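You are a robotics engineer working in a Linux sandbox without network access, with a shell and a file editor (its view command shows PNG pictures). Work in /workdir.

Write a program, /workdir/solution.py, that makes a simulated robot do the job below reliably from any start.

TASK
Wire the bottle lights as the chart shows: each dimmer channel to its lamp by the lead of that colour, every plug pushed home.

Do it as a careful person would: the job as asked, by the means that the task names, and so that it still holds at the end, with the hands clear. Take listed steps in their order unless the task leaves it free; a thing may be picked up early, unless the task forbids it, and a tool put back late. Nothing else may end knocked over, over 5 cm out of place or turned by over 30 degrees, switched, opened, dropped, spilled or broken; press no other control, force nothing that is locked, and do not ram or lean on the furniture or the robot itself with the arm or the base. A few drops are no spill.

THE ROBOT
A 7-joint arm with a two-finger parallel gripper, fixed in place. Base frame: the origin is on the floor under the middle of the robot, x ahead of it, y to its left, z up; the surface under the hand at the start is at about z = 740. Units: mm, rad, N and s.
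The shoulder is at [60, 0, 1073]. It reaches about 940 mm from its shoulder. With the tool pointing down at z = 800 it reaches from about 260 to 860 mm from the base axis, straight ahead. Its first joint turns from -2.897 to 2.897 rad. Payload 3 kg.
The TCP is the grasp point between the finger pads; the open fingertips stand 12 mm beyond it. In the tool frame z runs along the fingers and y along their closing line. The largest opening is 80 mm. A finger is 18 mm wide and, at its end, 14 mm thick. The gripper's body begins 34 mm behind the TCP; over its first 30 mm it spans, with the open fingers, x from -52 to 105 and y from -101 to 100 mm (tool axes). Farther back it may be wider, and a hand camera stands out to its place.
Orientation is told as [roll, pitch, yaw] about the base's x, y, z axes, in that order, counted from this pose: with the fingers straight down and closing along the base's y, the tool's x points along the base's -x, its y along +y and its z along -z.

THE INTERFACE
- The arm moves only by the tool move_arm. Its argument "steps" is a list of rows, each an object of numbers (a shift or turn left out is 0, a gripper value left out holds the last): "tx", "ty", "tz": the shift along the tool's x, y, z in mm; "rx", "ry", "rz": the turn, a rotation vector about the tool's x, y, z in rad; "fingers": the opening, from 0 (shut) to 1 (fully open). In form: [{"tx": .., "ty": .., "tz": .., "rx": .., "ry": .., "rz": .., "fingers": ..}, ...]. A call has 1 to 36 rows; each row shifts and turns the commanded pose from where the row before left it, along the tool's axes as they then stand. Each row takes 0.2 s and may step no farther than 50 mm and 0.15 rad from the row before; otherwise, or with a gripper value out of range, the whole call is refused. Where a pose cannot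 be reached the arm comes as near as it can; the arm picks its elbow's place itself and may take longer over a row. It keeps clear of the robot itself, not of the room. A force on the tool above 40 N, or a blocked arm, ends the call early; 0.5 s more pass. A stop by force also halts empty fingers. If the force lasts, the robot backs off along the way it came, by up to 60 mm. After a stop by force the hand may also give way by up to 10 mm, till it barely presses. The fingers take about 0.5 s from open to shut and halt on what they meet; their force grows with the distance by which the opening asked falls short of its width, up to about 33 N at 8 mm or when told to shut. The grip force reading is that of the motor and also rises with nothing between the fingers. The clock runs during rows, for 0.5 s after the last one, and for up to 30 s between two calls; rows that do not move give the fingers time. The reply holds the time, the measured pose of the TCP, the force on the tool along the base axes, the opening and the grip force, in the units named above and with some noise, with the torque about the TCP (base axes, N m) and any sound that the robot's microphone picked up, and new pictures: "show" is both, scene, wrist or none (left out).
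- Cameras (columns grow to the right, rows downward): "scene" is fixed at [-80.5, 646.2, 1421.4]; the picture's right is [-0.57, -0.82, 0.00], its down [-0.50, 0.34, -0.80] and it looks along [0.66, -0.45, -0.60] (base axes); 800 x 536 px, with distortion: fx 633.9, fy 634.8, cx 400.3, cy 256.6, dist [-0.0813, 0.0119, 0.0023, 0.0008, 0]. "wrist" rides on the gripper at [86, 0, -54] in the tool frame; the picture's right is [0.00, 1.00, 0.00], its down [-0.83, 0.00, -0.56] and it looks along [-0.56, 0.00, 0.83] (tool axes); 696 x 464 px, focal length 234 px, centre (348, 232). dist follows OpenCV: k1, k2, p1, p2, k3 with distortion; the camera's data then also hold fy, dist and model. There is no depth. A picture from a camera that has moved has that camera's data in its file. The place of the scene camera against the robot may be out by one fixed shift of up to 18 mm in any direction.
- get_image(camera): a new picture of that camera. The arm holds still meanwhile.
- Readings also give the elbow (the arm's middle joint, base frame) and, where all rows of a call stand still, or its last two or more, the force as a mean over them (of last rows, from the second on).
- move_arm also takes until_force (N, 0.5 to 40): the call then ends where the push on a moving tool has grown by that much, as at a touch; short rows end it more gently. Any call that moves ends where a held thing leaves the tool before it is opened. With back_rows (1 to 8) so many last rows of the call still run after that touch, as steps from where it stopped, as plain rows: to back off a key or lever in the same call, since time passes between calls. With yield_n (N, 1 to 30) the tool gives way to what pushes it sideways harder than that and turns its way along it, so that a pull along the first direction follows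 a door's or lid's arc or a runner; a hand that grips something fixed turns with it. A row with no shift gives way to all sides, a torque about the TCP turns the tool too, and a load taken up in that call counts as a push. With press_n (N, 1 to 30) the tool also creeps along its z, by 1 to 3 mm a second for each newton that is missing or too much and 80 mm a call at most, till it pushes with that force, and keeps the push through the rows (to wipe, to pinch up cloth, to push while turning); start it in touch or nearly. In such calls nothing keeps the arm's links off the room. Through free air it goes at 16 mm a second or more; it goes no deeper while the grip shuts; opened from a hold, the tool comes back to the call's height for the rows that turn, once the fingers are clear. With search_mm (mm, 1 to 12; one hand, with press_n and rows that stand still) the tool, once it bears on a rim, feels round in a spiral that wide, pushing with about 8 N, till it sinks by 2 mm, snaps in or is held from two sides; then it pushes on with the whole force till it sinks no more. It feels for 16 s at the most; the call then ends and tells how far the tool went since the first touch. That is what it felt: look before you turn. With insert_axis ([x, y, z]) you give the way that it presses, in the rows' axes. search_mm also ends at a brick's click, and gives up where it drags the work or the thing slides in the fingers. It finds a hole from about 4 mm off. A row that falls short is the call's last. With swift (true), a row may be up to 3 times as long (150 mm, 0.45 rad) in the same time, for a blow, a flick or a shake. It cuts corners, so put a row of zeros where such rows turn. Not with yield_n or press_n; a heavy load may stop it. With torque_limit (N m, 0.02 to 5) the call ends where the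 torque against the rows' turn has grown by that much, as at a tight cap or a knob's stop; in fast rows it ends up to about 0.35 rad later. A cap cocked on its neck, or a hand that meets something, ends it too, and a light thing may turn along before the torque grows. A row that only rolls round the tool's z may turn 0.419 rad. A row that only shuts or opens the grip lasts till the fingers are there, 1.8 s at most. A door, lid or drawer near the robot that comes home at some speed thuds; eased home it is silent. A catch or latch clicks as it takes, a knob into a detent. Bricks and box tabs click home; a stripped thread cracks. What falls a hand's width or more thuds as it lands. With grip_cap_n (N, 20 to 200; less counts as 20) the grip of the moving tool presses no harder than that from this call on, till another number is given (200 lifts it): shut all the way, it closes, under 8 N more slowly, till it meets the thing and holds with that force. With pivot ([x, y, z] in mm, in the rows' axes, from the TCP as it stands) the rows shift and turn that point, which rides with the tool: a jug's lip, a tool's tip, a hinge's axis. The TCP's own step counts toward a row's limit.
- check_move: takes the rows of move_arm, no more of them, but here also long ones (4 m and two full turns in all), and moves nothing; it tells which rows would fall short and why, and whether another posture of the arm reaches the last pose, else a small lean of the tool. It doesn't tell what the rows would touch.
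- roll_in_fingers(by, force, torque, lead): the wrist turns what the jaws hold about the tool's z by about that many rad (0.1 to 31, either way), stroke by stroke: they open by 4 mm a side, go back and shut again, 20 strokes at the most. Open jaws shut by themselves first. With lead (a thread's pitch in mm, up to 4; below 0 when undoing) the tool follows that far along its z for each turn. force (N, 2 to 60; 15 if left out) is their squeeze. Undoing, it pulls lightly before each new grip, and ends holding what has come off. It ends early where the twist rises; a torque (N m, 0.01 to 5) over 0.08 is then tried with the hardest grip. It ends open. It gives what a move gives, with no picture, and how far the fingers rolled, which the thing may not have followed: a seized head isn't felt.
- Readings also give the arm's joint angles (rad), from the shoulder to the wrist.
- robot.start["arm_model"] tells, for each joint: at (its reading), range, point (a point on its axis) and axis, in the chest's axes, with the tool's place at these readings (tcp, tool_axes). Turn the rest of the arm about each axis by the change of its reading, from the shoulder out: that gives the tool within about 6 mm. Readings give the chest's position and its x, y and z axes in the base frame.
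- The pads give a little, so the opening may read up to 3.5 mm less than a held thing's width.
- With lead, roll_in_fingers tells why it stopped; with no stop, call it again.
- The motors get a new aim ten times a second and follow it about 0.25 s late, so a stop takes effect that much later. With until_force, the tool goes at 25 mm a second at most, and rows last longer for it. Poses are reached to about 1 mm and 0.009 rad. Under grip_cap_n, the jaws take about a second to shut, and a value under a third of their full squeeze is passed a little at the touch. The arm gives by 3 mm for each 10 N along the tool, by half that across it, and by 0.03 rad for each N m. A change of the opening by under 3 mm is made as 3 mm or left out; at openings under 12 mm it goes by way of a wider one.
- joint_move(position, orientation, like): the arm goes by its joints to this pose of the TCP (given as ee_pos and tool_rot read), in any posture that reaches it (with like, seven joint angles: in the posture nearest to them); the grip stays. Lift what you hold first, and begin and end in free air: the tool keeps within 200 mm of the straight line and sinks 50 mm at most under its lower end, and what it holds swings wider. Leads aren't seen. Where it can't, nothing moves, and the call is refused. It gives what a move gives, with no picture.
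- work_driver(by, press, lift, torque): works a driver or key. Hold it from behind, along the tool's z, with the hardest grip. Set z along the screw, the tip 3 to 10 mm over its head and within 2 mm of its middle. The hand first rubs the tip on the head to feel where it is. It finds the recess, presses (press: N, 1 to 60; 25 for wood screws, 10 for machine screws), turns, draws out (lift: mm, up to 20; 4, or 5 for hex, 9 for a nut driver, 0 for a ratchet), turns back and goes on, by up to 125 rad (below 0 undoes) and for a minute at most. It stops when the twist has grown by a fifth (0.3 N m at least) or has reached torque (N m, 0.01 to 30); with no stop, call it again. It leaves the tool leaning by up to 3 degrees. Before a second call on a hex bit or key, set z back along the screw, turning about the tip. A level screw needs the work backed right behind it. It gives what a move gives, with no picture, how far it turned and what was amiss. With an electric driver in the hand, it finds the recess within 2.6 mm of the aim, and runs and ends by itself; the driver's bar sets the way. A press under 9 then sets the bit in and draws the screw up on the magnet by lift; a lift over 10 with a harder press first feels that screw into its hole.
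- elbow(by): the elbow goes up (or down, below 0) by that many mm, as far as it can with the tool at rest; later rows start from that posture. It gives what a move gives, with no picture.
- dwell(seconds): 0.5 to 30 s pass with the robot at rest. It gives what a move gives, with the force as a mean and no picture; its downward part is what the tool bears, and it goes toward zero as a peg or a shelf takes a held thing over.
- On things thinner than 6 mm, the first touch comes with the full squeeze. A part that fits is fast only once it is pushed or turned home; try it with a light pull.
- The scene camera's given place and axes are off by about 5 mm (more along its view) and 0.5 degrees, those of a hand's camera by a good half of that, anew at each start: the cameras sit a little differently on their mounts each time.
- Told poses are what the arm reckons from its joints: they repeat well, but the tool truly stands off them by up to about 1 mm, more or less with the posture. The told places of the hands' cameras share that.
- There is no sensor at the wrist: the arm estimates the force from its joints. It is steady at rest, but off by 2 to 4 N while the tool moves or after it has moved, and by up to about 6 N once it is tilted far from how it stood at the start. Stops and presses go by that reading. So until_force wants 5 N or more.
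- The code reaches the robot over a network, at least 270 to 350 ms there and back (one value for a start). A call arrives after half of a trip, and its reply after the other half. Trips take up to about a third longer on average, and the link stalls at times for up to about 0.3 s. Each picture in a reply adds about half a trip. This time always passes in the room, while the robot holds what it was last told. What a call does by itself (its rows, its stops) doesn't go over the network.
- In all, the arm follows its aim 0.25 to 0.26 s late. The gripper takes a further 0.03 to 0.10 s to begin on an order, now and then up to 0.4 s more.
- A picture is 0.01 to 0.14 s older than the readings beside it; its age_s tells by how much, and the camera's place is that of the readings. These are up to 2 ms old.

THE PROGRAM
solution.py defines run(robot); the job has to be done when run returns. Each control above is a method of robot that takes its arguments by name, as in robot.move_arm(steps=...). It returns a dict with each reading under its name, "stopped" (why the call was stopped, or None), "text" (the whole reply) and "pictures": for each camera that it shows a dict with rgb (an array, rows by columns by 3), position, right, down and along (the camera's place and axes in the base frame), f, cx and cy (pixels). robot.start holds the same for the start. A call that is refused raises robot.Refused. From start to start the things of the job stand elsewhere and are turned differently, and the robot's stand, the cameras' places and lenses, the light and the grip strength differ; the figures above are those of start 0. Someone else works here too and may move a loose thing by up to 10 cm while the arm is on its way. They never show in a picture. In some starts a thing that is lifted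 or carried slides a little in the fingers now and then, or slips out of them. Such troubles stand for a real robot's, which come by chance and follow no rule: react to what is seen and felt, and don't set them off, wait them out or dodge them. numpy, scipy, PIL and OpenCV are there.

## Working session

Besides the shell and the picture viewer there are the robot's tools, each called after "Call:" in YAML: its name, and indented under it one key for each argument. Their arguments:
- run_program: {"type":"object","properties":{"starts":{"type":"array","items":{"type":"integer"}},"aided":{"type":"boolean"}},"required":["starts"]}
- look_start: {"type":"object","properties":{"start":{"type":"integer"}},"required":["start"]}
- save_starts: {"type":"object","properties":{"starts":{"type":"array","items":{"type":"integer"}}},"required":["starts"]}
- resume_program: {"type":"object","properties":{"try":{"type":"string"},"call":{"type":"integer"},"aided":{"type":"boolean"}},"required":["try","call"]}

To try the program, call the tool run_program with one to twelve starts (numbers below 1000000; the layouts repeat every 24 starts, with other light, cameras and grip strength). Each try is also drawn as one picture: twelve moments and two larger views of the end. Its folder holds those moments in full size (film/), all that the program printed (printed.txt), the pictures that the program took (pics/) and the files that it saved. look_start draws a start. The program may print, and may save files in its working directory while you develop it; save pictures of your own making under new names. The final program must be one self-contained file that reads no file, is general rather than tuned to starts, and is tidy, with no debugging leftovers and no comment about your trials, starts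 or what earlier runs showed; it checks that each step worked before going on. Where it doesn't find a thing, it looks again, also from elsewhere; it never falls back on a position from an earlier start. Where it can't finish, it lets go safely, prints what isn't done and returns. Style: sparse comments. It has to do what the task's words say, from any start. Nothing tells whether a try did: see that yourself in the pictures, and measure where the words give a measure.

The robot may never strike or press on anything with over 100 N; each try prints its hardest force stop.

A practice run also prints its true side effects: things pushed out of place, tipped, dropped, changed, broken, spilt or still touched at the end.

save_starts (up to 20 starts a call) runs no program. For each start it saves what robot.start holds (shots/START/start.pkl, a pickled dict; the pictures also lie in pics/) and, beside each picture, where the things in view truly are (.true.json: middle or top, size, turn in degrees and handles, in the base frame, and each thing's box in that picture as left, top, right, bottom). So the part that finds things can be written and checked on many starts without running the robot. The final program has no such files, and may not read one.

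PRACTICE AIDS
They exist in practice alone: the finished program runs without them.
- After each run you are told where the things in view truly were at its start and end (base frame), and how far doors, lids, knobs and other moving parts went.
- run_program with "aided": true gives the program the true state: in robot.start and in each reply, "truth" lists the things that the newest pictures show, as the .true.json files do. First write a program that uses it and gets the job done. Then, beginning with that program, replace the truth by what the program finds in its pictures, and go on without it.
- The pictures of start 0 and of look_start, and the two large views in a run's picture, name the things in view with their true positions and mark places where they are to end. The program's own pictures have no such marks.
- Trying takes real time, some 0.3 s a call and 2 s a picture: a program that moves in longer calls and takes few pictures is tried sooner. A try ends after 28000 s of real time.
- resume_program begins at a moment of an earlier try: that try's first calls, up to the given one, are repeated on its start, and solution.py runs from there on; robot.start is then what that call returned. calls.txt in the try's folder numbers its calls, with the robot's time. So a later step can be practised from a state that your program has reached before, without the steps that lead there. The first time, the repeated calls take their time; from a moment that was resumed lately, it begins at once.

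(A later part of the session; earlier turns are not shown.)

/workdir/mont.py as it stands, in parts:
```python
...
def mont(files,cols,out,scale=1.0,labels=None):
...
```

View /workdir/tmp/m0.png

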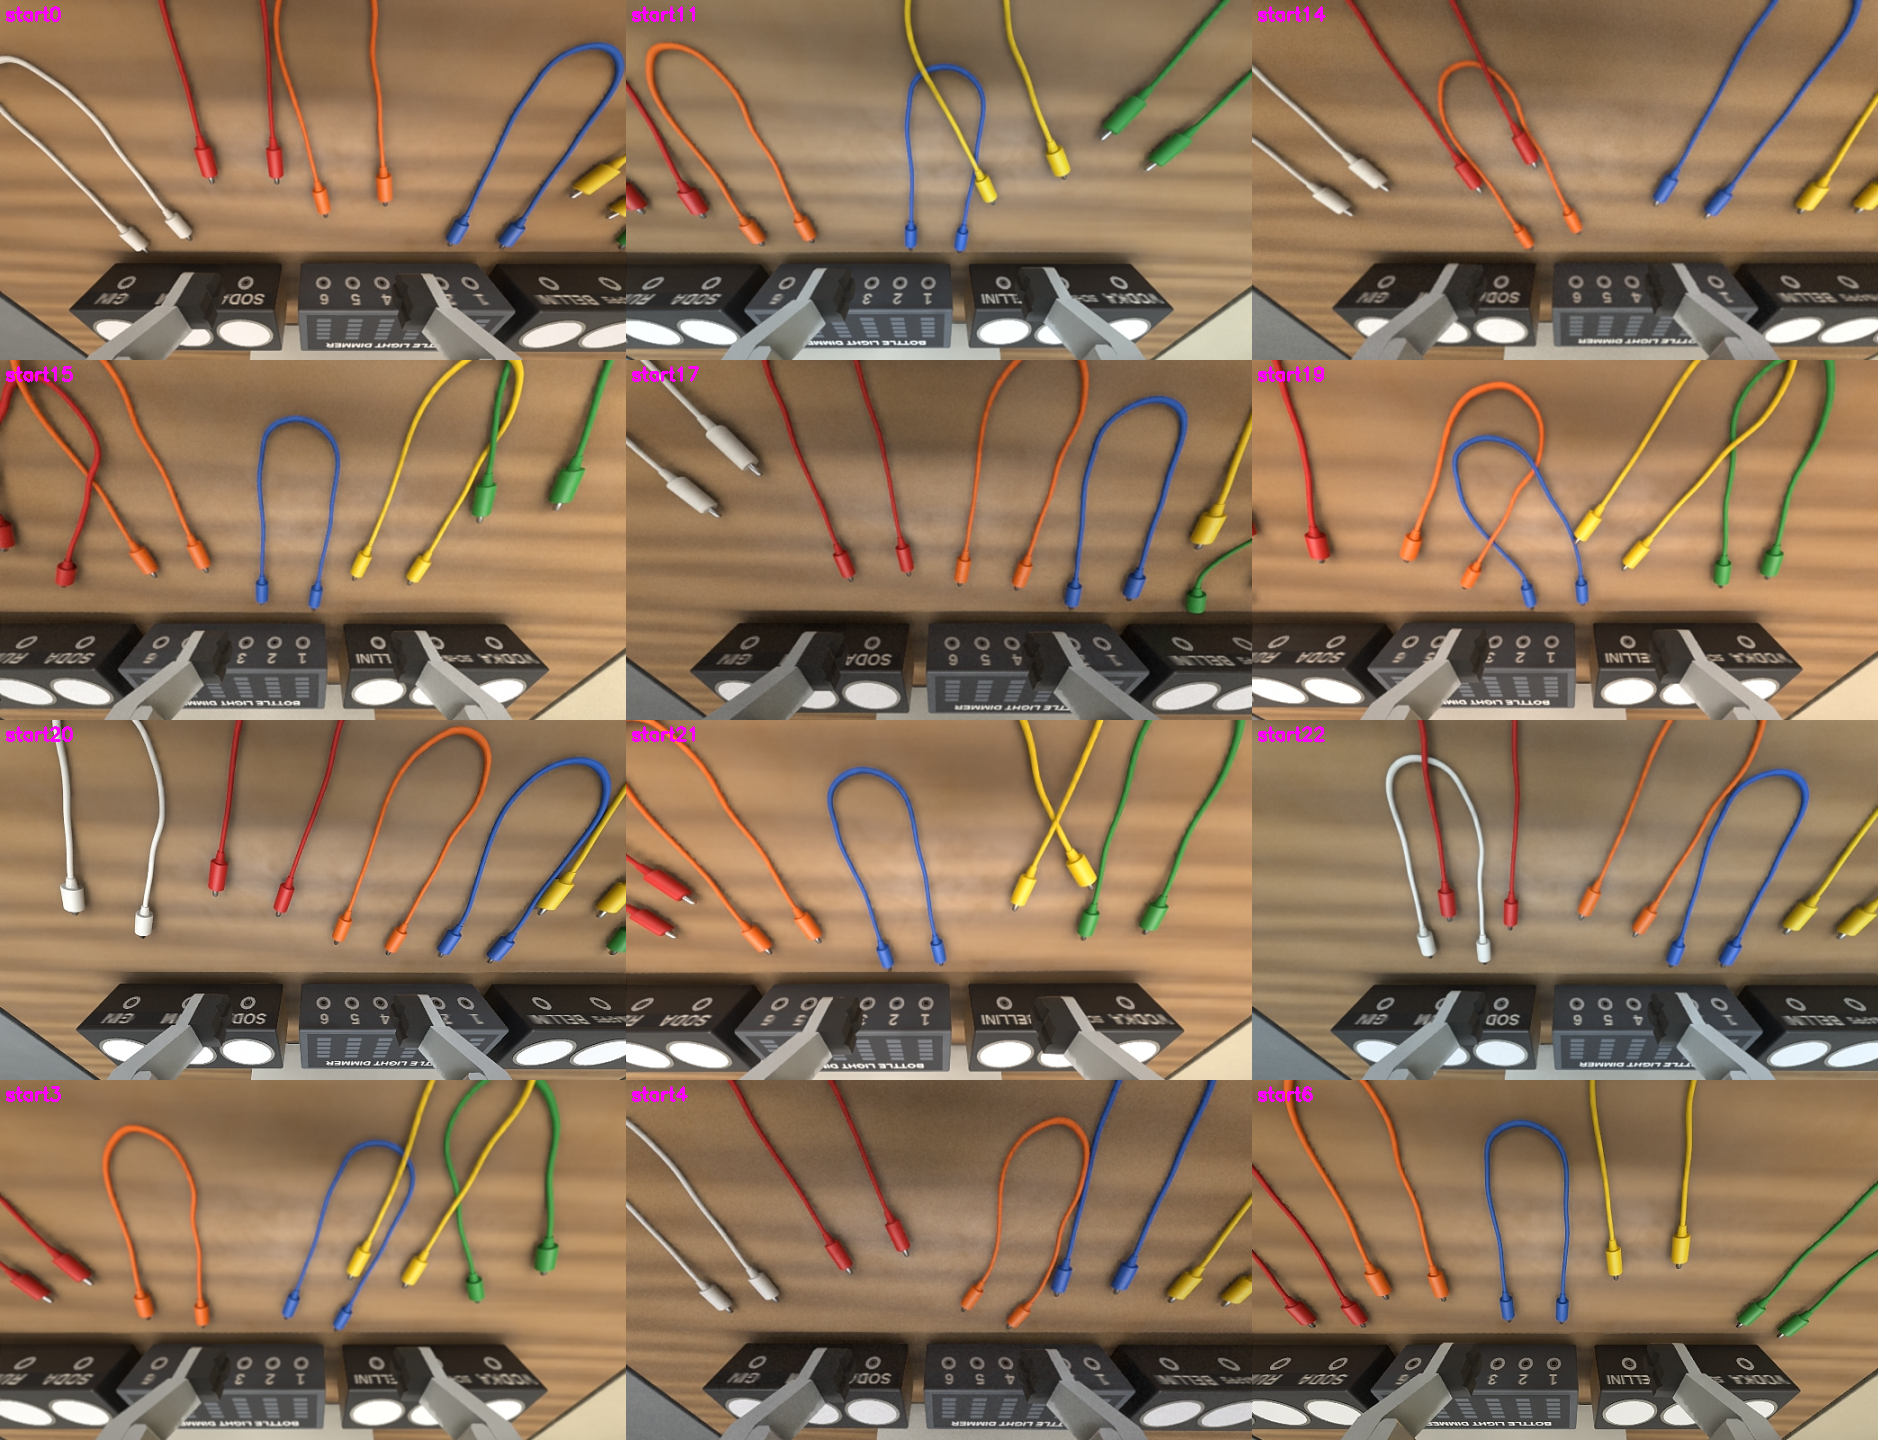

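```bash
cd /workdir; ls; ls src runs; wc -l src/*; cat src/a_core.py src/b_boxes.py src/e_arm.py
```

```text
arm0.py
build.sh
col1.py
dev.py
ex1.py
ex2.py
ex3.py
lib0.py
meas.py
mont.py
pics
runs
shots
solution.py
src
start0
t1.py
t2.py
t3.py
t4.py
tmp
runs:
002_start1
004_start0
005_start0
006_start0
007_start0
009_start0
009_start11
009_start14
009_start15
009_start17
009_start19
009_start20
009_start21
009_start22
009_start3
009_start4
009_start6

src:
a_core.py
b_boxes.py
e_arm.py
  117 src/a_core.py
  123 src/b_boxes.py
   65 src/e_arm.py
  305 total
"""Wires the bottle lights: each dimmer channel to its lamp by the lead that the chart names."""
import itertools

import cv2
import numpy as np
from scipy import ndimage
from scipy.optimize import least_squares
from scipy.spatial.transform import Rotation

# The chart (lead: channel, lamp) and the labels on the boxes, from left to right.
CHART = {'red': ('1', 'SCHNAPPS'), 'yellow': ('2', 'VODKA'), 'blue': ('3', 'SODA'),
         'white': ('4', 'BELLINI'), 'green': ('5', 'GIN'), 'orange': ('6', 'RUM')}
LABELS = (('VODKA', 'SCHNAPPS', 'BELLINI'), ('1', '2', '3', '4', '5', '6'), ('SODA', 'RUM', 'GIN'))
COLOURS = tuple(CHART)

# Sizes in mm. A plug's place is the middle of its barrel.
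TABLE = 740.0
SOCKET_Z = TABLE + 36.0
BOX_TOP = TABLE + 72.0
BOX_DEPTH = 96.0
BOX_WIDTHS = (230.0, 240.0, 230.0)
BOX_PITCHES = (74.0, 36.0, 74.0)
BOX_SPACING = 260.0
DISC_R = 32.0
BARREL_R, BARREL_HALF = 7.5, 14.5
SLEEVE, PIN = 10.0, 9.0
CORD_R, CORD_LENGTH = 2.25, 360.0

UP = np.array([0.0, 0.0, 1.0])
TOOL_DOWN = np.diag([-1.0, 1.0, -1.0])


def unit(v):
    return v / np.linalg.norm(v, axis=-1, keepdims=True)


def heading(yaw):
    return np.array([np.cos(yaw), np.sin(yaw), 0.0])


def yaw_of(v):
    return float(np.arctan2(v[1], v[0]))


def wrap(angle):
    return (angle + np.pi) % (2 * np.pi) - np.pi


def turn(vector):
    return Rotation.from_rotvec(vector).as_matrix()


def tool_axes(yaw, lean=0.0, roll=0.0):
    """Fingers down and facing along yaw; lean swings their tips forward, roll to the left."""
    return Rotation.from_euler('ZXY', [yaw, roll, -lean]).as_matrix() @ TOOL_DOWN


def pose_of(reply):
    axes = Rotation.from_euler('xyz', reply['tool_rot']).as_matrix() @ TOOL_DOWN
    return np.array(reply['ee_pos'], float), axes


class View:
    """A picture with its camera. mount corrects a hand camera: shift and turn in its own axes."""

    def __init__(self, picture, mount=None):
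        self.rgb = np.ascontiguousarray(picture['rgb'])
        self.gray = cv2.cvtColor(self.rgb, cv2.COLOR_RGB2GRAY).astype(np.float32)
        self.focal = np.array([picture['f'], picture.get('fy', picture['f'])], float)
        self.middle = np.array([picture['cx'], picture['cy']], float) - 0.5
        self.dist = np.array(picture.get('dist', np.zeros(5)), float)
        self.told_place = np.array(picture['position'], float)
        told = np.array([picture['right'], picture['down'], picture['along']], float).T
        self.told_axes = Rotation.from_matrix(told).as_matrix()
        self.set_mount(np.zeros(6) if mount is None else mount)

    def set_mount(self, mount):
        self.place = self.told_place + self.told_axes @ mount[:3]
        self.axes = self.told_axes @ turn(mount[3:])

    def depth(self, points):
        return (np.asarray(points) - self.place) @ self.axes[:, 2]

    def project(self, points):
        local = (np.asarray(points, float) - self.place) @ self.axes
        xy = local[..., :2] / np.maximum(local[..., 2:], 1e-3)
        if self.dist.any():
            k1, k2, p1, p2, k3 = self.dist
            x, y = np.moveaxis(np.clip(xy, -1.5, 1.5), -1, 0)
            r2 = x * x + y * y
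            gain = 1 + r2 * (k1 + r2 * (k2 + r2 * k3))
            xy = np.stack([x * gain + 2 * p1 * x * y + p2 * (r2 + 2 * x * x),
                           y * gain + 2 * p2 * x * y + p1 * (r2 + 2 * y * y)], -1)
        return np.clip(xy * self.focal + self.middle, -3e4, 3e4)

    def rays(self, pixels):
        xy = (np.asarray(pixels, float) - self.middle) / self.focal
        if self.dist.any():
            xy = cv2.undistortPoints(xy.reshape(-1, 1, 2), np.eye(3), self.dist).reshape(xy.shape)
        return unit(np.concatenate([xy, np.ones_like(xy[..., :1])], -1) @ self.axes.T)

    def at_height(self, pixels, z):
        rays = self.rays(pixels)
        return self.place + rays * (z - self.place[2]) / np.minimum(rays[..., 2:], -1e-3)

    def sample(self, image, points, outside=0, how=cv2.INTER_LINEAR):
        """The image's values at a 2-D array of points."""
        return cv2.remap(image, self.project(points).astype(np.float32), None, how,
                         borderMode=cv2.BORDER_CONSTANT, borderValue=outside)


def grid(origin, across, down, half_width, half_height, step):
    u = np.arange(-round(half_width / step), round(half_width / step) + 1) * step
    v = np.arange(-round(half_height / step), round(half_height / step) + 1) * step
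    return origin + u[None, :, None] * across + v[:, None, None] * down


class Box:
    """The dimmer or a lamp box. middle lies on its socket face, and ahead points into that face."""

    def __init__(self, index, middle, yaw):
        self.names, self.width = LABELS[index], BOX_WIDTHS[index]
        count = len(self.names)
        self.offsets = ((count - 1) / 2 - np.arange(count)) * BOX_PITCHES[index]
        self.put(middle, yaw)

    def put(self, middle, yaw):
        self.middle, self.yaw = np.array([middle[0], middle[1], SOCKET_Z]), float(yaw)
        self.ahead, self.left = heading(yaw), heading(yaw + np.pi / 2)

    def sockets(self):
        return self.middle + self.offsets[:, None] * self.left

    def socket(self, name):
        return self.sockets()[self.names.index(name)]

    def distance(self, points):
        """How far points lie outside the box; below zero inside it."""
        d = points - self.middle
        out = np.stack([np.abs(d @ self.ahead - BOX_DEPTH / 2) - BOX_DEPTH / 2,
                        np.abs(d @ self.left) - self.width / 2, points[..., 2] - BOX_TOP], -1)
        return np.linalg.norm(np.maximum(out, 0), axis=-1) + np.minimum(out.max(-1), 0)


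def find_discs(view):
    """Middles of the white lamp discs in a view."""
    step = 2.5
    points = grid(np.array([200.0, 0.0, BOX_TOP + 1]), np.eye(3)[0], np.eye(3)[1], 950, 1100, step)
    top = view.sample(view.rgb.min(2).astype(np.float32), points)
    top[view.depth(points) < 50] = 0
    v, u = np.mgrid[-18:19, -18:19] * step
    r = np.hypot(u, v)
    template = np.clip((DISC_R + 1 - r) / step + 0.5, 0, 1).astype(np.float32)
    inside = (r < DISC_R + 8).astype(np.float32)
    template = (template - (template * inside).sum() / inside.sum()) * inside
    mean = cv2.filter2D(top, -1, inside / inside.sum())
    spread = np.sqrt(np.maximum(cv2.filter2D(top * top, -1, inside / inside.sum()) - mean ** 2, 400))
    score = cv2.filter2D(top, -1, template) / (spread * np.linalg.norm(template) * np.sqrt(inside.sum()))
    return list(points[(score > 0.6) & (score == ndimage.maximum_filter(score, 15))][:, :2])


def fit_row(discs):
    """The three boxes, from the lamp discs at both ends of the row; None if too few match."""
    discs = np.array(discs).reshape(-1, 2)
    along = np.array([side * BOX_SPACING + k * BOX_PITCHES[0] for side in (-1, 1) for k in (-1, 0, 1)])
    best, best_score = None, 3.3
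    for a, b in itertools.combinations(discs, 2):
        for i, j in itertools.product(range(3), range(3, 6)):
            if abs(np.linalg.norm(b - a) - along[j] + along[i]) > 25:
                continue
            way = unit(b - a)
            middle = (a + b - (along[i] + along[j]) * way) / 2
            miss = np.linalg.norm(middle + along[:, None, None] * way - discs, axis=2).min(1)
            fit = np.maximum(1 - (miss / 25) ** 2, 0)
            if fit.sum() > best_score and (fit[[0, 3]].max() > 0.5 and fit[[2, 5]].max() > 0.5):
                best, best_score = (middle, way), fit.sum()
    if best is None:
        return None
    middle, way = best
    ahead = np.array([way[1], -way[0]])
    ahead *= np.sign(ahead @ middle)
    face, left = middle - ahead * BOX_DEPTH / 2, np.array([-ahead[1], ahead[0]])
    return [Box(i, face + (1 - i) * BOX_SPACING * left, yaw_of(ahead)) for i in range(3)]


def ring_template(step, scale=1.0):
    count = int(round(11.5 * scale / step))
    r = np.hypot(*np.mgrid[-count:count + 1, -count:count + 1]) * step / scale
    ring = np.clip((9.15 - r) / 1.2 + 0.5, 0, 1) - 0.75 * np.clip((5.4 - r) / 1.2 + 0.5, 0, 1)
    return (ring - 0.25 * np.clip((3.0 - r) / 1.2 + 0.5, 0, 1)).astype(np.float32)


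def find_ring(view, box, socket, reach):
    """The pixel of an empty socket's ring within reach (mm) of where it is expected, or None."""
    step = 0.4
    sight = socket - view.place
    if not 40 < np.linalg.norm(sight) < 400 or unit(sight) @ box.ahead < 0.35 or view.depth(socket) < 30:
        return None
    points = grid(socket, -box.left, -UP, 11.5 + reach, 11.5 + reach, step)
    patch = view.sample(view.gray, points, how=cv2.INTER_CUBIC)
    score = cv2.matchTemplate(patch, ring_template(step), cv2.TM_CCOEFF_NORMED)
    v, u = np.unravel_index(score.argmax(), score.shape)
    if score[v, u] < 0.78 or not (0 < v < len(score) - 1 and 0 < u < len(score) - 1):
        return None
    offset = np.array([u, v]) - (len(score) - 1) / 2
    for k, (a, b, c) in enumerate((score[v, u - 1:u + 2], score[v - 1:v + 2, u])):
        offset[k] += (a - c) / (2 * (a - 2 * b + c))
    return view.project(socket - step * (offset[0] * box.left + offset[1] * UP))


def find_rings(views, box, reach):
    """(view, socket number, pixel) for each ring of a box that the views show."""
    found = [(view, k, find_ring(view, box, socket, reach))
             for view in views for k, socket in enumerate(box.sockets())]
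    return [ring for ring in found if ring[2] is not None]


def calibrate(views, boxes):
    """Fits the hand camera's mount and the boxes' places to the socket rings. Returns the mount."""
    mount = np.zeros(6)
    for reach in (14.0, 5.0, 3.0):
        rings = [find_rings(views, box, reach) for box in boxes]
        if sum(map(len, rings)) < 20:
            return None
        first = np.concatenate([[*box.middle[:2], box.yaw] for box in boxes])

        def misses(x):
            for view in views:
                view.set_mount(x[:6])
            for box, (bx, by, yaw) in zip(boxes, x[6:].reshape(3, 3)):
                box.put((bx, by), yaw)
            seen = [view.project(box.sockets()[k]) - pixel
                    for box, found in zip(boxes, rings) for view, k, pixel in found]
            return np.concatenate(seen + [x[:3] / 8, x[3:6] / 0.015, (x[6:] - first) / np.tile([50, 50, 0.2], 3)])

        fit = least_squares(misses, np.concatenate([mount, first]), loss='soft_l1', f_scale=0.5, x_scale='jac')
        mount, miss = fit.x[:6], np.median(np.abs(misses(fit.x)))
    return mount if miss < 1 and min(map(len, rings)) >= 3 else None


class Arm:
    """Moves the tool through poses in the base frame and keeps track of the commanded pose."""

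    def __init__(self, robot):
        self.robot, self.reply = robot, robot.start
        self.place, self.axes = pose_of(robot.start)
        self.mount = np.zeros(6)
        self.heard = ''

    @property
    def gap(self):
        return self.reply['finger_gap']

    @property
    def force(self):
        return np.array(self.reply['wrist_force'], float)

    def measured(self):
        return pose_of(self.reply)

    def view(self):
        return View(self.reply['pictures']['wrist'], self.mount)

    def rows(self, poses, step):
        place, axes, rows = self.place, self.axes, []
        for goal, goal_axes in poses:
            goal_axes = axes if goal_axes is None else goal_axes
            shift, twist = goal - place, Rotation.from_matrix(axes.T @ goal_axes).as_rotvec()
            count = int(max(1, np.ceil(np.linalg.norm(shift) / step), np.ceil(np.linalg.norm(twist) / 0.13)))
            for _ in range(count):
                values = np.concatenate([axes.T @ shift, twist]) / count
                place, axes = place + shift / count, axes @ turn(twist / count)
                rows.append((dict(zip(('tx', 'ty', 'tz', 'rx', 'ry', 'rz'), map(float, values))), place, axes))
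        return rows

    def follow(self, poses, step=40.0, gap=None, look=False, rest=0, loaded=False, **options):
        """Goes through (place, axes) poses; False where the arm was stopped or fell short."""
        rows = self.rows(poses, step)
        rows += [({}, *rows[-1][1:])] * (rest + look)
        if gap is not None:
            rows[0][0]['fingers'] = float(gap) / 80
        self.heard = ''
        while rows:
            part, rows = rows[:36], rows[36:]
            self.reply = self.robot.move_arm(steps=[row for row, _, _ in part],
                                             show='wrist' if look and not rows else 'none', **options)
            self.heard += ''.join(line for line in self.reply['text'].splitlines() if line.startswith('heard'))
            self.place, self.axes = part[-1][1:]
            place, axes = self.measured()
            failed = bool(self.reply['stopped']) or 'out of reach' in self.reply['text']
            astray = (np.linalg.norm(place - self.place) > 3
                      or Rotation.from_matrix(axes.T @ self.axes).magnitude() > 0.015)
            if failed or astray and not loaded:
                self.place, self.axes = place, axes
            if failed:
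                return False
        return True

    def go(self, place, axes=None, **options):
        return self.follow([(place, axes)], **options)

    def grip(self, gap, **options):
        return self.go(self.place, gap=gap, rest=2, loaded=True, **options)
```

```bash
cd /workdir; cat dev.py mont.py col1.py t3.py; cat shots/0/pics/000_wrist.true.json | head -c 3000; ls shots/0 shots/0/pics; ls runs/009_start3 runs/009_start3/pics
```

```text
import glob,json,pickle
def load(*parts):
    g={}
    exec(compile(''.join(open(f).read() for f in sorted(glob.glob('/workdir/src/*.py')) if not parts or f.split('/')[-1][0] in parts),'src','exec'),g)
    return g
def loadpic(f):
    import cv2
    d=json.load(open(f.replace('.png','.json')))
    d['rgb']=cv2.imread(f)[...,::-1].copy();return d
import cv2,sys,numpy as np
def mont(files,cols,out,scale=1.0,labels=None):
    ims=[cv2.imread(f) if isinstance(f,str) else f for f in files]
    ims=[cv2.resize(i,None,fx=scale,fy=scale,interpolation=cv2.INTER_AREA if scale<1 else cv2.INTER_CUBIC) for i in ims]
    h=max(i.shape[0] for i in ims);w=max(i.shape[1] for i in ims)
    rows=(len(ims)+cols-1)//cols
    M=np.zeros((rows*h,cols*w,3),np.uint8)
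    for k,i in enumerate(ims):
        if labels: i=i.copy();cv2.putText(i,str(labels[k]),(5,20),0,0.6,(255,0,255),2)
        M[k//cols*h:k//cols*h+i.shape[0],k%cols*w:k%cols*w+i.shape[1]]=i
    cv2.imwrite(out,M)
def run(robot):
    arm=Arm(robot)
    discs=[d for p in robot.start['pictures'].values() for d in find_discs(View(p))]
    boxes=fit_row(discs);b=boxes[1]
    def spot(n,l,z): return b.middle+n*b.ahead+l*b.left+(z-SOCKET_Z)*UP
    arm.go(spot(-150,0,1010),tool_axes(b.yaw,-0.1),look=True,gap=0)
    boxes=fit_row(find_discs(arm.view())) or boxes;b=boxes[1]
    print(b.middle,b.yaw)
    for n,l,z,yaw,lean,roll in ((-100,0,850,0,0.1,0),(-100,90,850,-0.6,0.1,0),(-110,200,830,0,0.4,0),(-100,-90,850,0.6,0.1,0),(-110,-200,830,0,0.3,-0.3),(-70,0,810,0,0.3,0)):
        arm.go(spot(n,l,z),tool_axes(b.yaw+yaw,lean,roll),look=True,gap=80)
    for l in (-315,-105,105,315):
        arm.go(spot(-144,l,890),tool_axes(b.yaw),look=True,gap=80)
    import json
    json.dump(robot.start['truth'],open('truth.json','w'))
from dev import *
globals().update(load('a','b'))
import time
np.set_printoptions(suppress=True,linewidth=200)
out={}
for d in sorted(glob.glob('runs/009_*')):
    V=[View(loadpic(f)) for f in sorted(glob.glob(d+'/pics/*wrist.png'))[1:]]
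    t=time.time()
    boxes=fit_row(find_discs(V[0]));m0=boxes[1].middle
    m=calibrate(V[1:],boxes)
    R=[find_rings(V[1:],b,3) for b in boxes]
    e=np.array([v.project(b.sockets()[k])-p for b,r in zip(boxes,R) for v,k,p in r])
    b=boxes[1]
    print(d[9:],m[:3].round(1),(m[3:]*1000).round(1),[len(r) for r in R],e.std(0).round(2),(b.middle-m0).round(1)[:2],[(float(((x.middle-b.middle)@b.left).round(1)),float(((x.middle-b.middle)@b.ahead).round(1)),float(np.degrees(x.yaw).round(2))) for x in boxes],round(time.time()-t,1))
    V[0].set_mount(m)
    out[d]=(m,[(x.middle,x.yaw) for x in boxes])
    # finger symmetry
    v=V[-1];g=v.gray[310:400]
    g=np.abs(cv2.Sobel(np.median([x.gray for x in V[1:]],0).astype(np.float32),cv2.CV_32F,1,0))[310:440]
    c=[(g[:,100:260]*g[:,::-1][:,100+k:260+k]).sum() for k in range(-30,31)];k=np.argmax(c);k=k+(c[k-1]-c[k+1])/2/(c[k-1]-2*c[k]+c[k+1])-30
    cam=v.told_axes;T=v.told_place+cam@np.array([0,0,1.])*0
    tcp_local=np.array([0,-86*-0.8267+ (54-10)*-0.5626, 86*0.5626+44*0.8267])
    print('     finger mid px',round(347.5-k/2,1),'predicted',v.project(T+cam@tcp_local).round(1))
pickle.dump(out,open('tmp/cal.pkl','wb'))
{"time_s": 0.0, "things": [{"name": "red lead", "centre": [541.0, 2.0, 743.0], "corners": [[476.0, -7.0, 741.0], [494.0, -50.0, 741.0], [631.0, 15.0, 747.0], [599.0, 72.0, 747.0]], "top_z": 747.0, "box": [291, 121, 374, 222]}, {"name": "red plug", "centre": [618.0, 83.0, 747.0], "size": [15.0, 15.0, 48.0], "yaw": -61.0, "tilt": 90, "foot_top_z": [740.0, 755.0], "box": [372, 203, 387, 226]}, {"name": "red plug", "centre": [650.0, 26.0, 747.0], "size": [15.0, 15.0, 48.0], "yaw": -61.0, "tilt": 90, "foot_top_z": [740.0, 755.0], "box": [337, 220, 353, 241]}, {"name": "yellow lead", "centre": [366.0, 392.0, 744.0], "corners":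 [[301.0, 411.0, 742.0], [305.0, 367.0, 742.0], [453.0, 366.0, 747.0], [447.0, 432.0, 749.0]], "top_z": 749.0, "box": [607, 0, 696, 105]}, {"name": "yellow plug", "centre": [469.0, 434.0, 748.0], "size": [15.0, 15.0, 48.0], "yaw": -85.0, "tilt": 88, "foot_top_z": [740.0, 756.0], "box": [637, 99, 668, 138]}, {"name": "yellow plug", "centre": [475.0, 368.0, 747.0], "size": [15.0, 15.0, 48.0], "yaw": -85.0, "tilt": 90, "foot_top_z": [740.0, 755.0], "box": [587, 104, 612, 143]}, {"name": "blue lead", "centre": [480.0, 287.0, 743.0], "corners": [[416.0, 281.0, 742.0], [435.0, 237.0, 742.0], [570.0, 296.0, 747.0], [541.0, 355.0, 747.0]], "top_z": 747.0, "box": [504, 67, 566, 189]}, {"name": "blue plug", "centre": [560.0, 365.0, 747.0], "size": [15.0, 15.0, 48.0], "yaw": -64.0, "tilt": 90, "foot_top_z": [740.0, 755.0], "box": [557, 170, 571, 197]}, {"name": "blue plug", "centre": [590.0, 305.0, 747.0], "size": [15.0, 15.0, 48.0], "yaw": -64.0, "tilt": 90, "foot_top_z": [740.0, 755.0], "box": [512, 188, 524, 213]}, {"name": "white lead", "centre": [701.0, -84.0, 743.0], "corners": [[644.0, -119.0, 742.0], [678.0, -148.0, 742.0], [782.0, -43.0, 747.0], [732.0, 1.0, 747.0]], "top_z": 747.0, "box": [250, 225, 333, 284]}, {"name": "white plug", "centre": [746.0, 17.0, 747.0], "size": [15.0, 15.0, 48.0], "yaw": -41.0, "tilt": 90, "foot_top_z": [740.0, 755.0], "box": [332, 264, 351, 277]}, {"name": "white plug", "centre": [796.0, -27.0, 747.0], "size": [15.0, 15.0, 48.0], "yaw": -41.0, "tilt": 90, "foot_top_z": [740.0, 755.0], "box": [312, 282, 330, 294]}, {"name": "green lead", "centre": [381.0, 457.0, 744.0], "corners": [[318.0, 437.0, 746.0], [344.0, 401.0, 744.0], [470.0, 478.0, 747.0], [433.0, 532.0, 747.0]], "top_z": 747.0, "box": [679, 0, 696, 120]}, {"name": "green plug", "centre":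 [451.0, 544.0, 747.0], "size": [15.0, 15.0, 48.0], "yaw": -55.0, "tilt": 90, "foot_top_z": [740.0, 755.0]}, {"name": "green plug", "centre": [488.0, 490.0, 747.0], "size": [15.0, 15.0, 48.0], "yaw": -56.0, "tilt": 90, "foot_top_z": [739.0, 756.0], "box": [672, 118, 693, 150]}, {"name": "orange lead", "centre": [533.0, 94.0, 743.0], "corners": [[471.0, 69.0, 742.0], [505.0, 38.0, 742.0], [617.0, 129.0, 747.0], [571.0, 177.0, 747.0]], "top_z": 747.0, "box": [352, 118, 442, 215]}]}shots/0:
pics
start.pkl

shots/0/pics:
000_scene.json
000_scene.png
000_scene.true.json
000_wrist.json
000_wrist.png
000_wrist.true.json
runs/009_start3:
calls.txt
film
film.png
pics
printed.txt
solution.py
truth.json

runs/009_start3/pics:
000_scene.json
000_scene.png
000_wrist.json
000_wrist.png
001_wrist.json
001_wrist.png
002_wrist.json
002_wrist.png
004_wrist.json
004_wrist.png
005_wrist.json
005_wrist.png
006_wrist.json
006_wrist.png
008_wrist.json
008_wrist.png
009_wrist.json
009_wrist.png
010_wrist.json
010_wrist.png
012_wrist.json
012_wrist.png
013_wrist.json
013_wrist.png
014_wrist.json
014_wrist.png
```

View /workdir/start0/pics/000_scene.png

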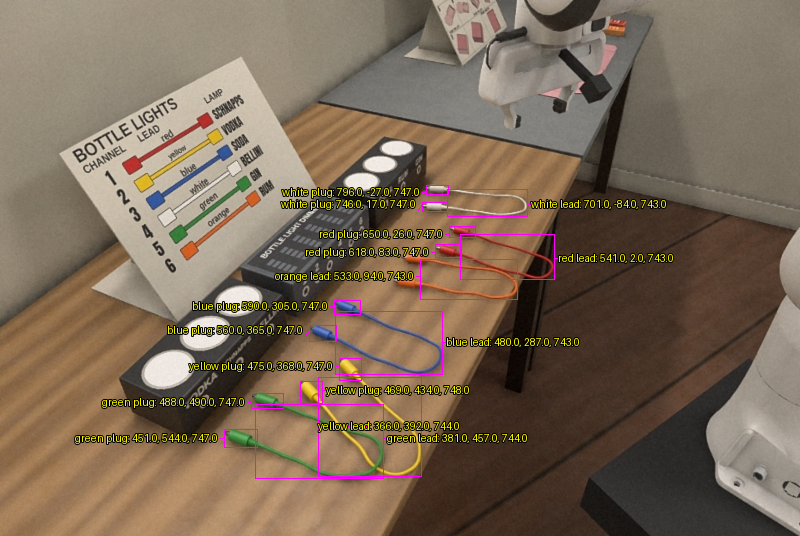

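```bash
cd /workdir; python -c "
from mont import *
import glob
f=sorted(glob.glob('runs/009_start3/pics/*wrist.png'))
mont([f[1]]+f[8:12]+[f[7]],2,'tmp/m.png',1.0)
"; cat t4.py; cat runs/009_start3/calls.txt | cut -c1-200; ls runs/006_start0/pics runs/007_start0/pics
```

```text
from dev import *
globals().update(load('a','b'))
np.set_printoptions(suppress=True,linewidth=200)
cal=pickle.load(open('tmp/cal.pkl','rb'))
for d in sorted(glob.glob('runs/009_*'))[:6]:
    m,bs=cal[d];boxes=[Box(i,*b) for i,b in enumerate(bs)]
    V=[View(loadpic(f),m) for f in sorted(glob.glob(d+'/pics/*wrist.png'))[2:]]
    rings=[find_rings(V,b,3) for b in boxes]
    first = np.concatenate([[*box.middle[:2], box.yaw] for box in boxes])
    for free in ([],[0],[1],[2],[3],[4],[0,1,2,3,4]):
        def misses(x):
            e=np.zeros(5);e[free]=x[15:]
            for v in V: v.set_mount(x[:6]);v.focal=np.array([233.8,233.8])*(1+e[0]);v.dist=np.array([e[1],0,0,0,0])
            for box, (bx, by, yaw) in zip(boxes, x[6:15].reshape(3, 3)): box.put((bx, by), yaw)
            return np.concatenate([v.project(b.middle+b.offsets[k]*b.left*(1+(e[2] if len(b.names)==3 else e[3]))+e[4]*UP) - p for b, f in zip(boxes, rings) for v, k, p in f])
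        f=least_squares(misses,np.r_[m,first,np.zeros(len(free))],x_scale='jac')
        print(d[9:],free,f.x[:3].round(1),(f.x[3:6]*1e3).round(1),f.x[15:].round(4),f.fun.reshape(-1,2).std(0).round(2),np.degrees(f.x[8:15:3]).round(2))
1 3.6 s move_arm
2 5.9 s move_arm
3 8.2 s move_arm
4 10.7 s move_arm
5 13.6 s move_arm
6 16.1 s move_arm
7 18.6 s move_arm
8 21.7 s move_arm
9 24.1 s move_arm
10 26.6 s move_arm
11 29.1 s move_arm
runs/006_start0/pics:
000_scene.json
000_scene.png
000_wrist.json
000_wrist.png
008_wrist.json
008_wrist.png
024_wrist.json
024_wrist.png
030_wrist.json
030_wrist.png
032_scene.json
032_scene.png
032_wrist.json
032_wrist.png
041_scene.json
041_scene.png
043_wrist.json
043_wrist.png
046_wrist.json
046_wrist.png
052_wrist.json
052_wrist.png
055_scene.json
055_scene.png
055_wrist.json
055_wrist.png
062_scene.json
062_scene.png
062_wrist.json
062_wrist.png
063_scene.json
063_scene.png
063_wrist.json
063_wrist.png
064_scene.json
064_scene.png
064_wrist.json
064_wrist.png
065_scene.json
065_scene.png
065_wrist.json
065_wrist.png
066_scene.json
066_scene.png
066_wrist.json
066_wrist.png
067_scene.json
067_scene.png
068_scene.json
068_scene.png
069_scene.json
069_scene.png
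070_scene.json
070_scene.png
071_scene.json
071_scene.png
072_scene.json
072_scene.png
074_wrist.json
074_wrist.png
077_wrist.json
077_wrist.png
082_wrist.json
082_wrist.png
085_scene.json
085_scene.png
085_wrist.json
085_wrist.png

runs/007_start0/pics:
000_scene.json
000_scene.png
000_wrist.json
000_wrist.png
007_scene.json
007_scene.png
008_scene.json
008_scene.png
009_scene.json
009_scene.png
010_scene.json
010_scene.png
011_scene.json
011_scene.png
011_wrist.json
011_wrist.png
012_scene.json
012_scene.png
013_scene.json
013_scene.png
014_scene.json
014_scene.png
015_scene.json
015_scene.png
016_scene.json
016_scene.png
017_scene.json
017_scene.png
019_wrist.json
019_wrist.png
031_wrist.json
031_wrist.png
034_wrist.json
034_wrist.png
036_scene.json
036_scene.png
036_wrist.json
036_wrist.png
045_scene.json
045_scene.png
046_scene.json
046_scene.png
047_scene.json
047_scene.png
049_wrist.json
049_wrist.png
068_wrist.json
068_wrist.png
071_wrist.json
071_wrist.png
073_scene.json
073_scene.png
073_wrist.json
073_wrist.png
```

View /workdir/tmp/m.png

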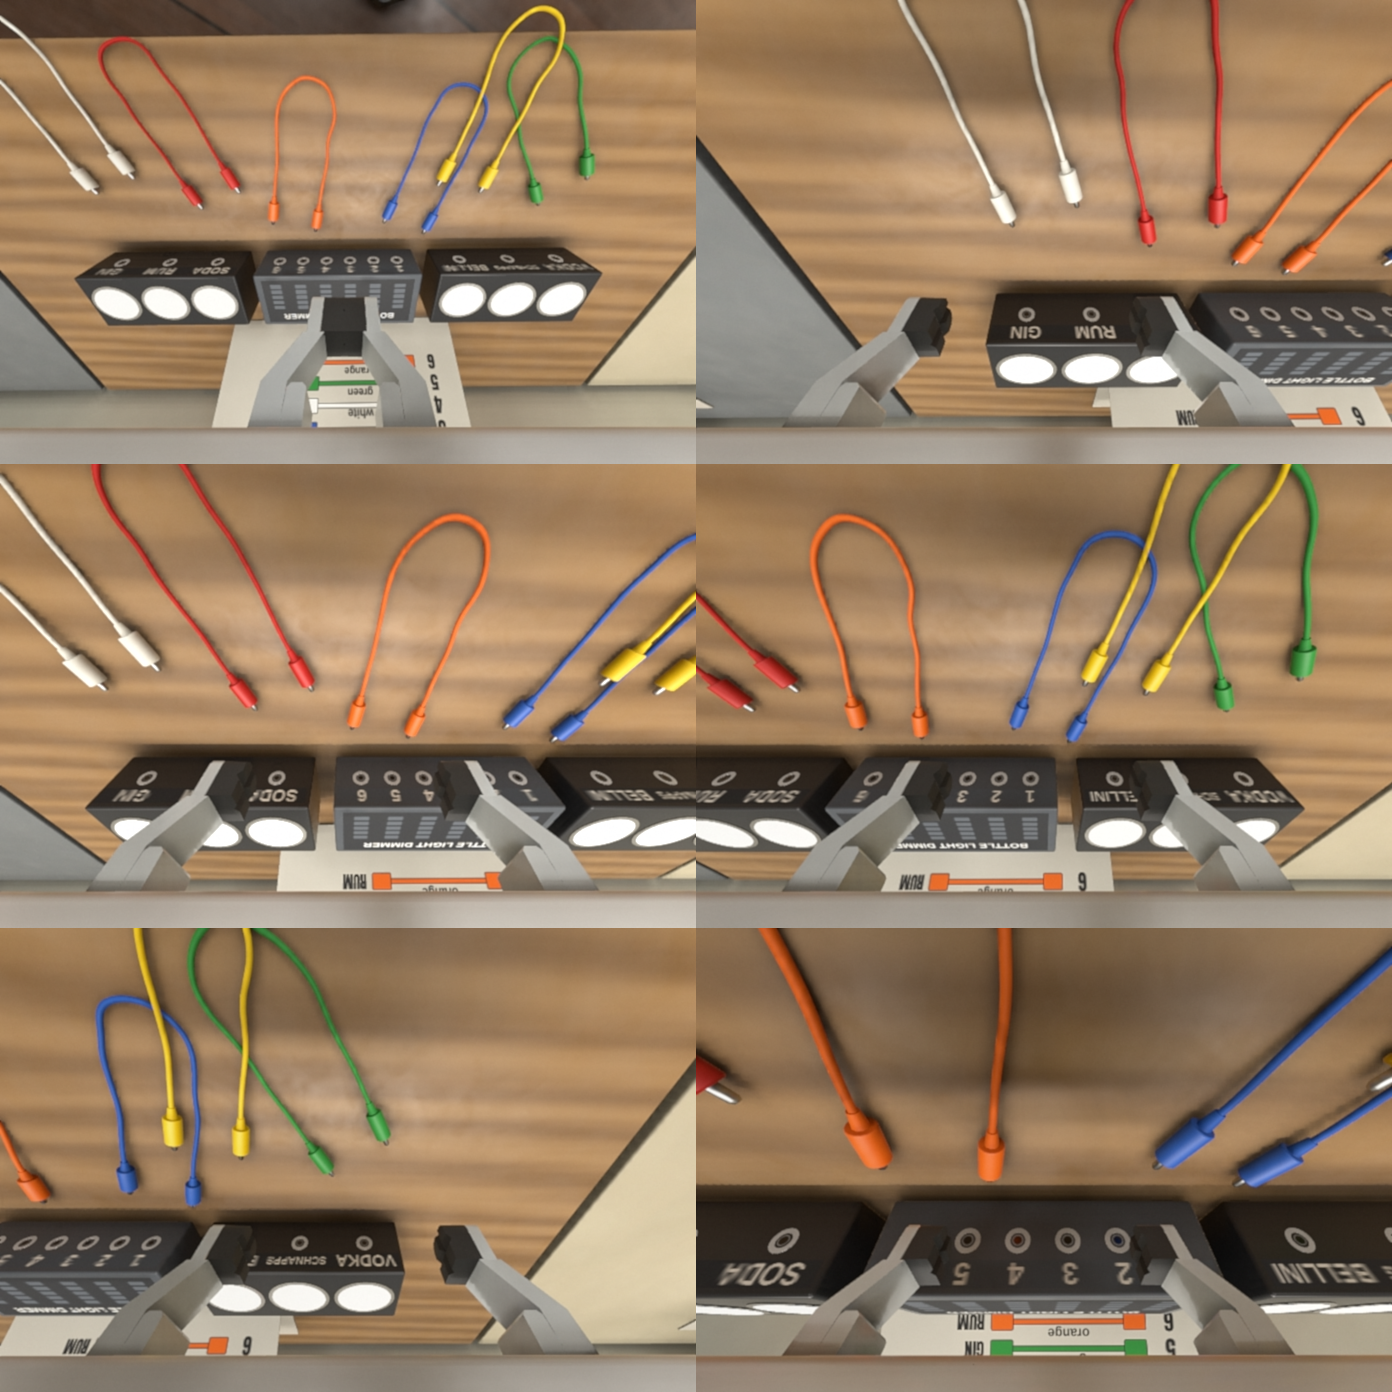

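```bash
cd /workdir; python -c "
from mont import *
import glob
f=['runs/006_start0/pics/%03d_wrist.png'%k for k in (24,30,32,43,46,52,55,62,74)]+['runs/007_start0/pics/%03d_wrist.png'%k for k in (11,34,68)]
mont([cv2.imread(x)[130:400,200:500] for x in f],4,'tmp/m.png',1.4,[x[-13:-10] for x in f])
"
```

```text
(no output)
```

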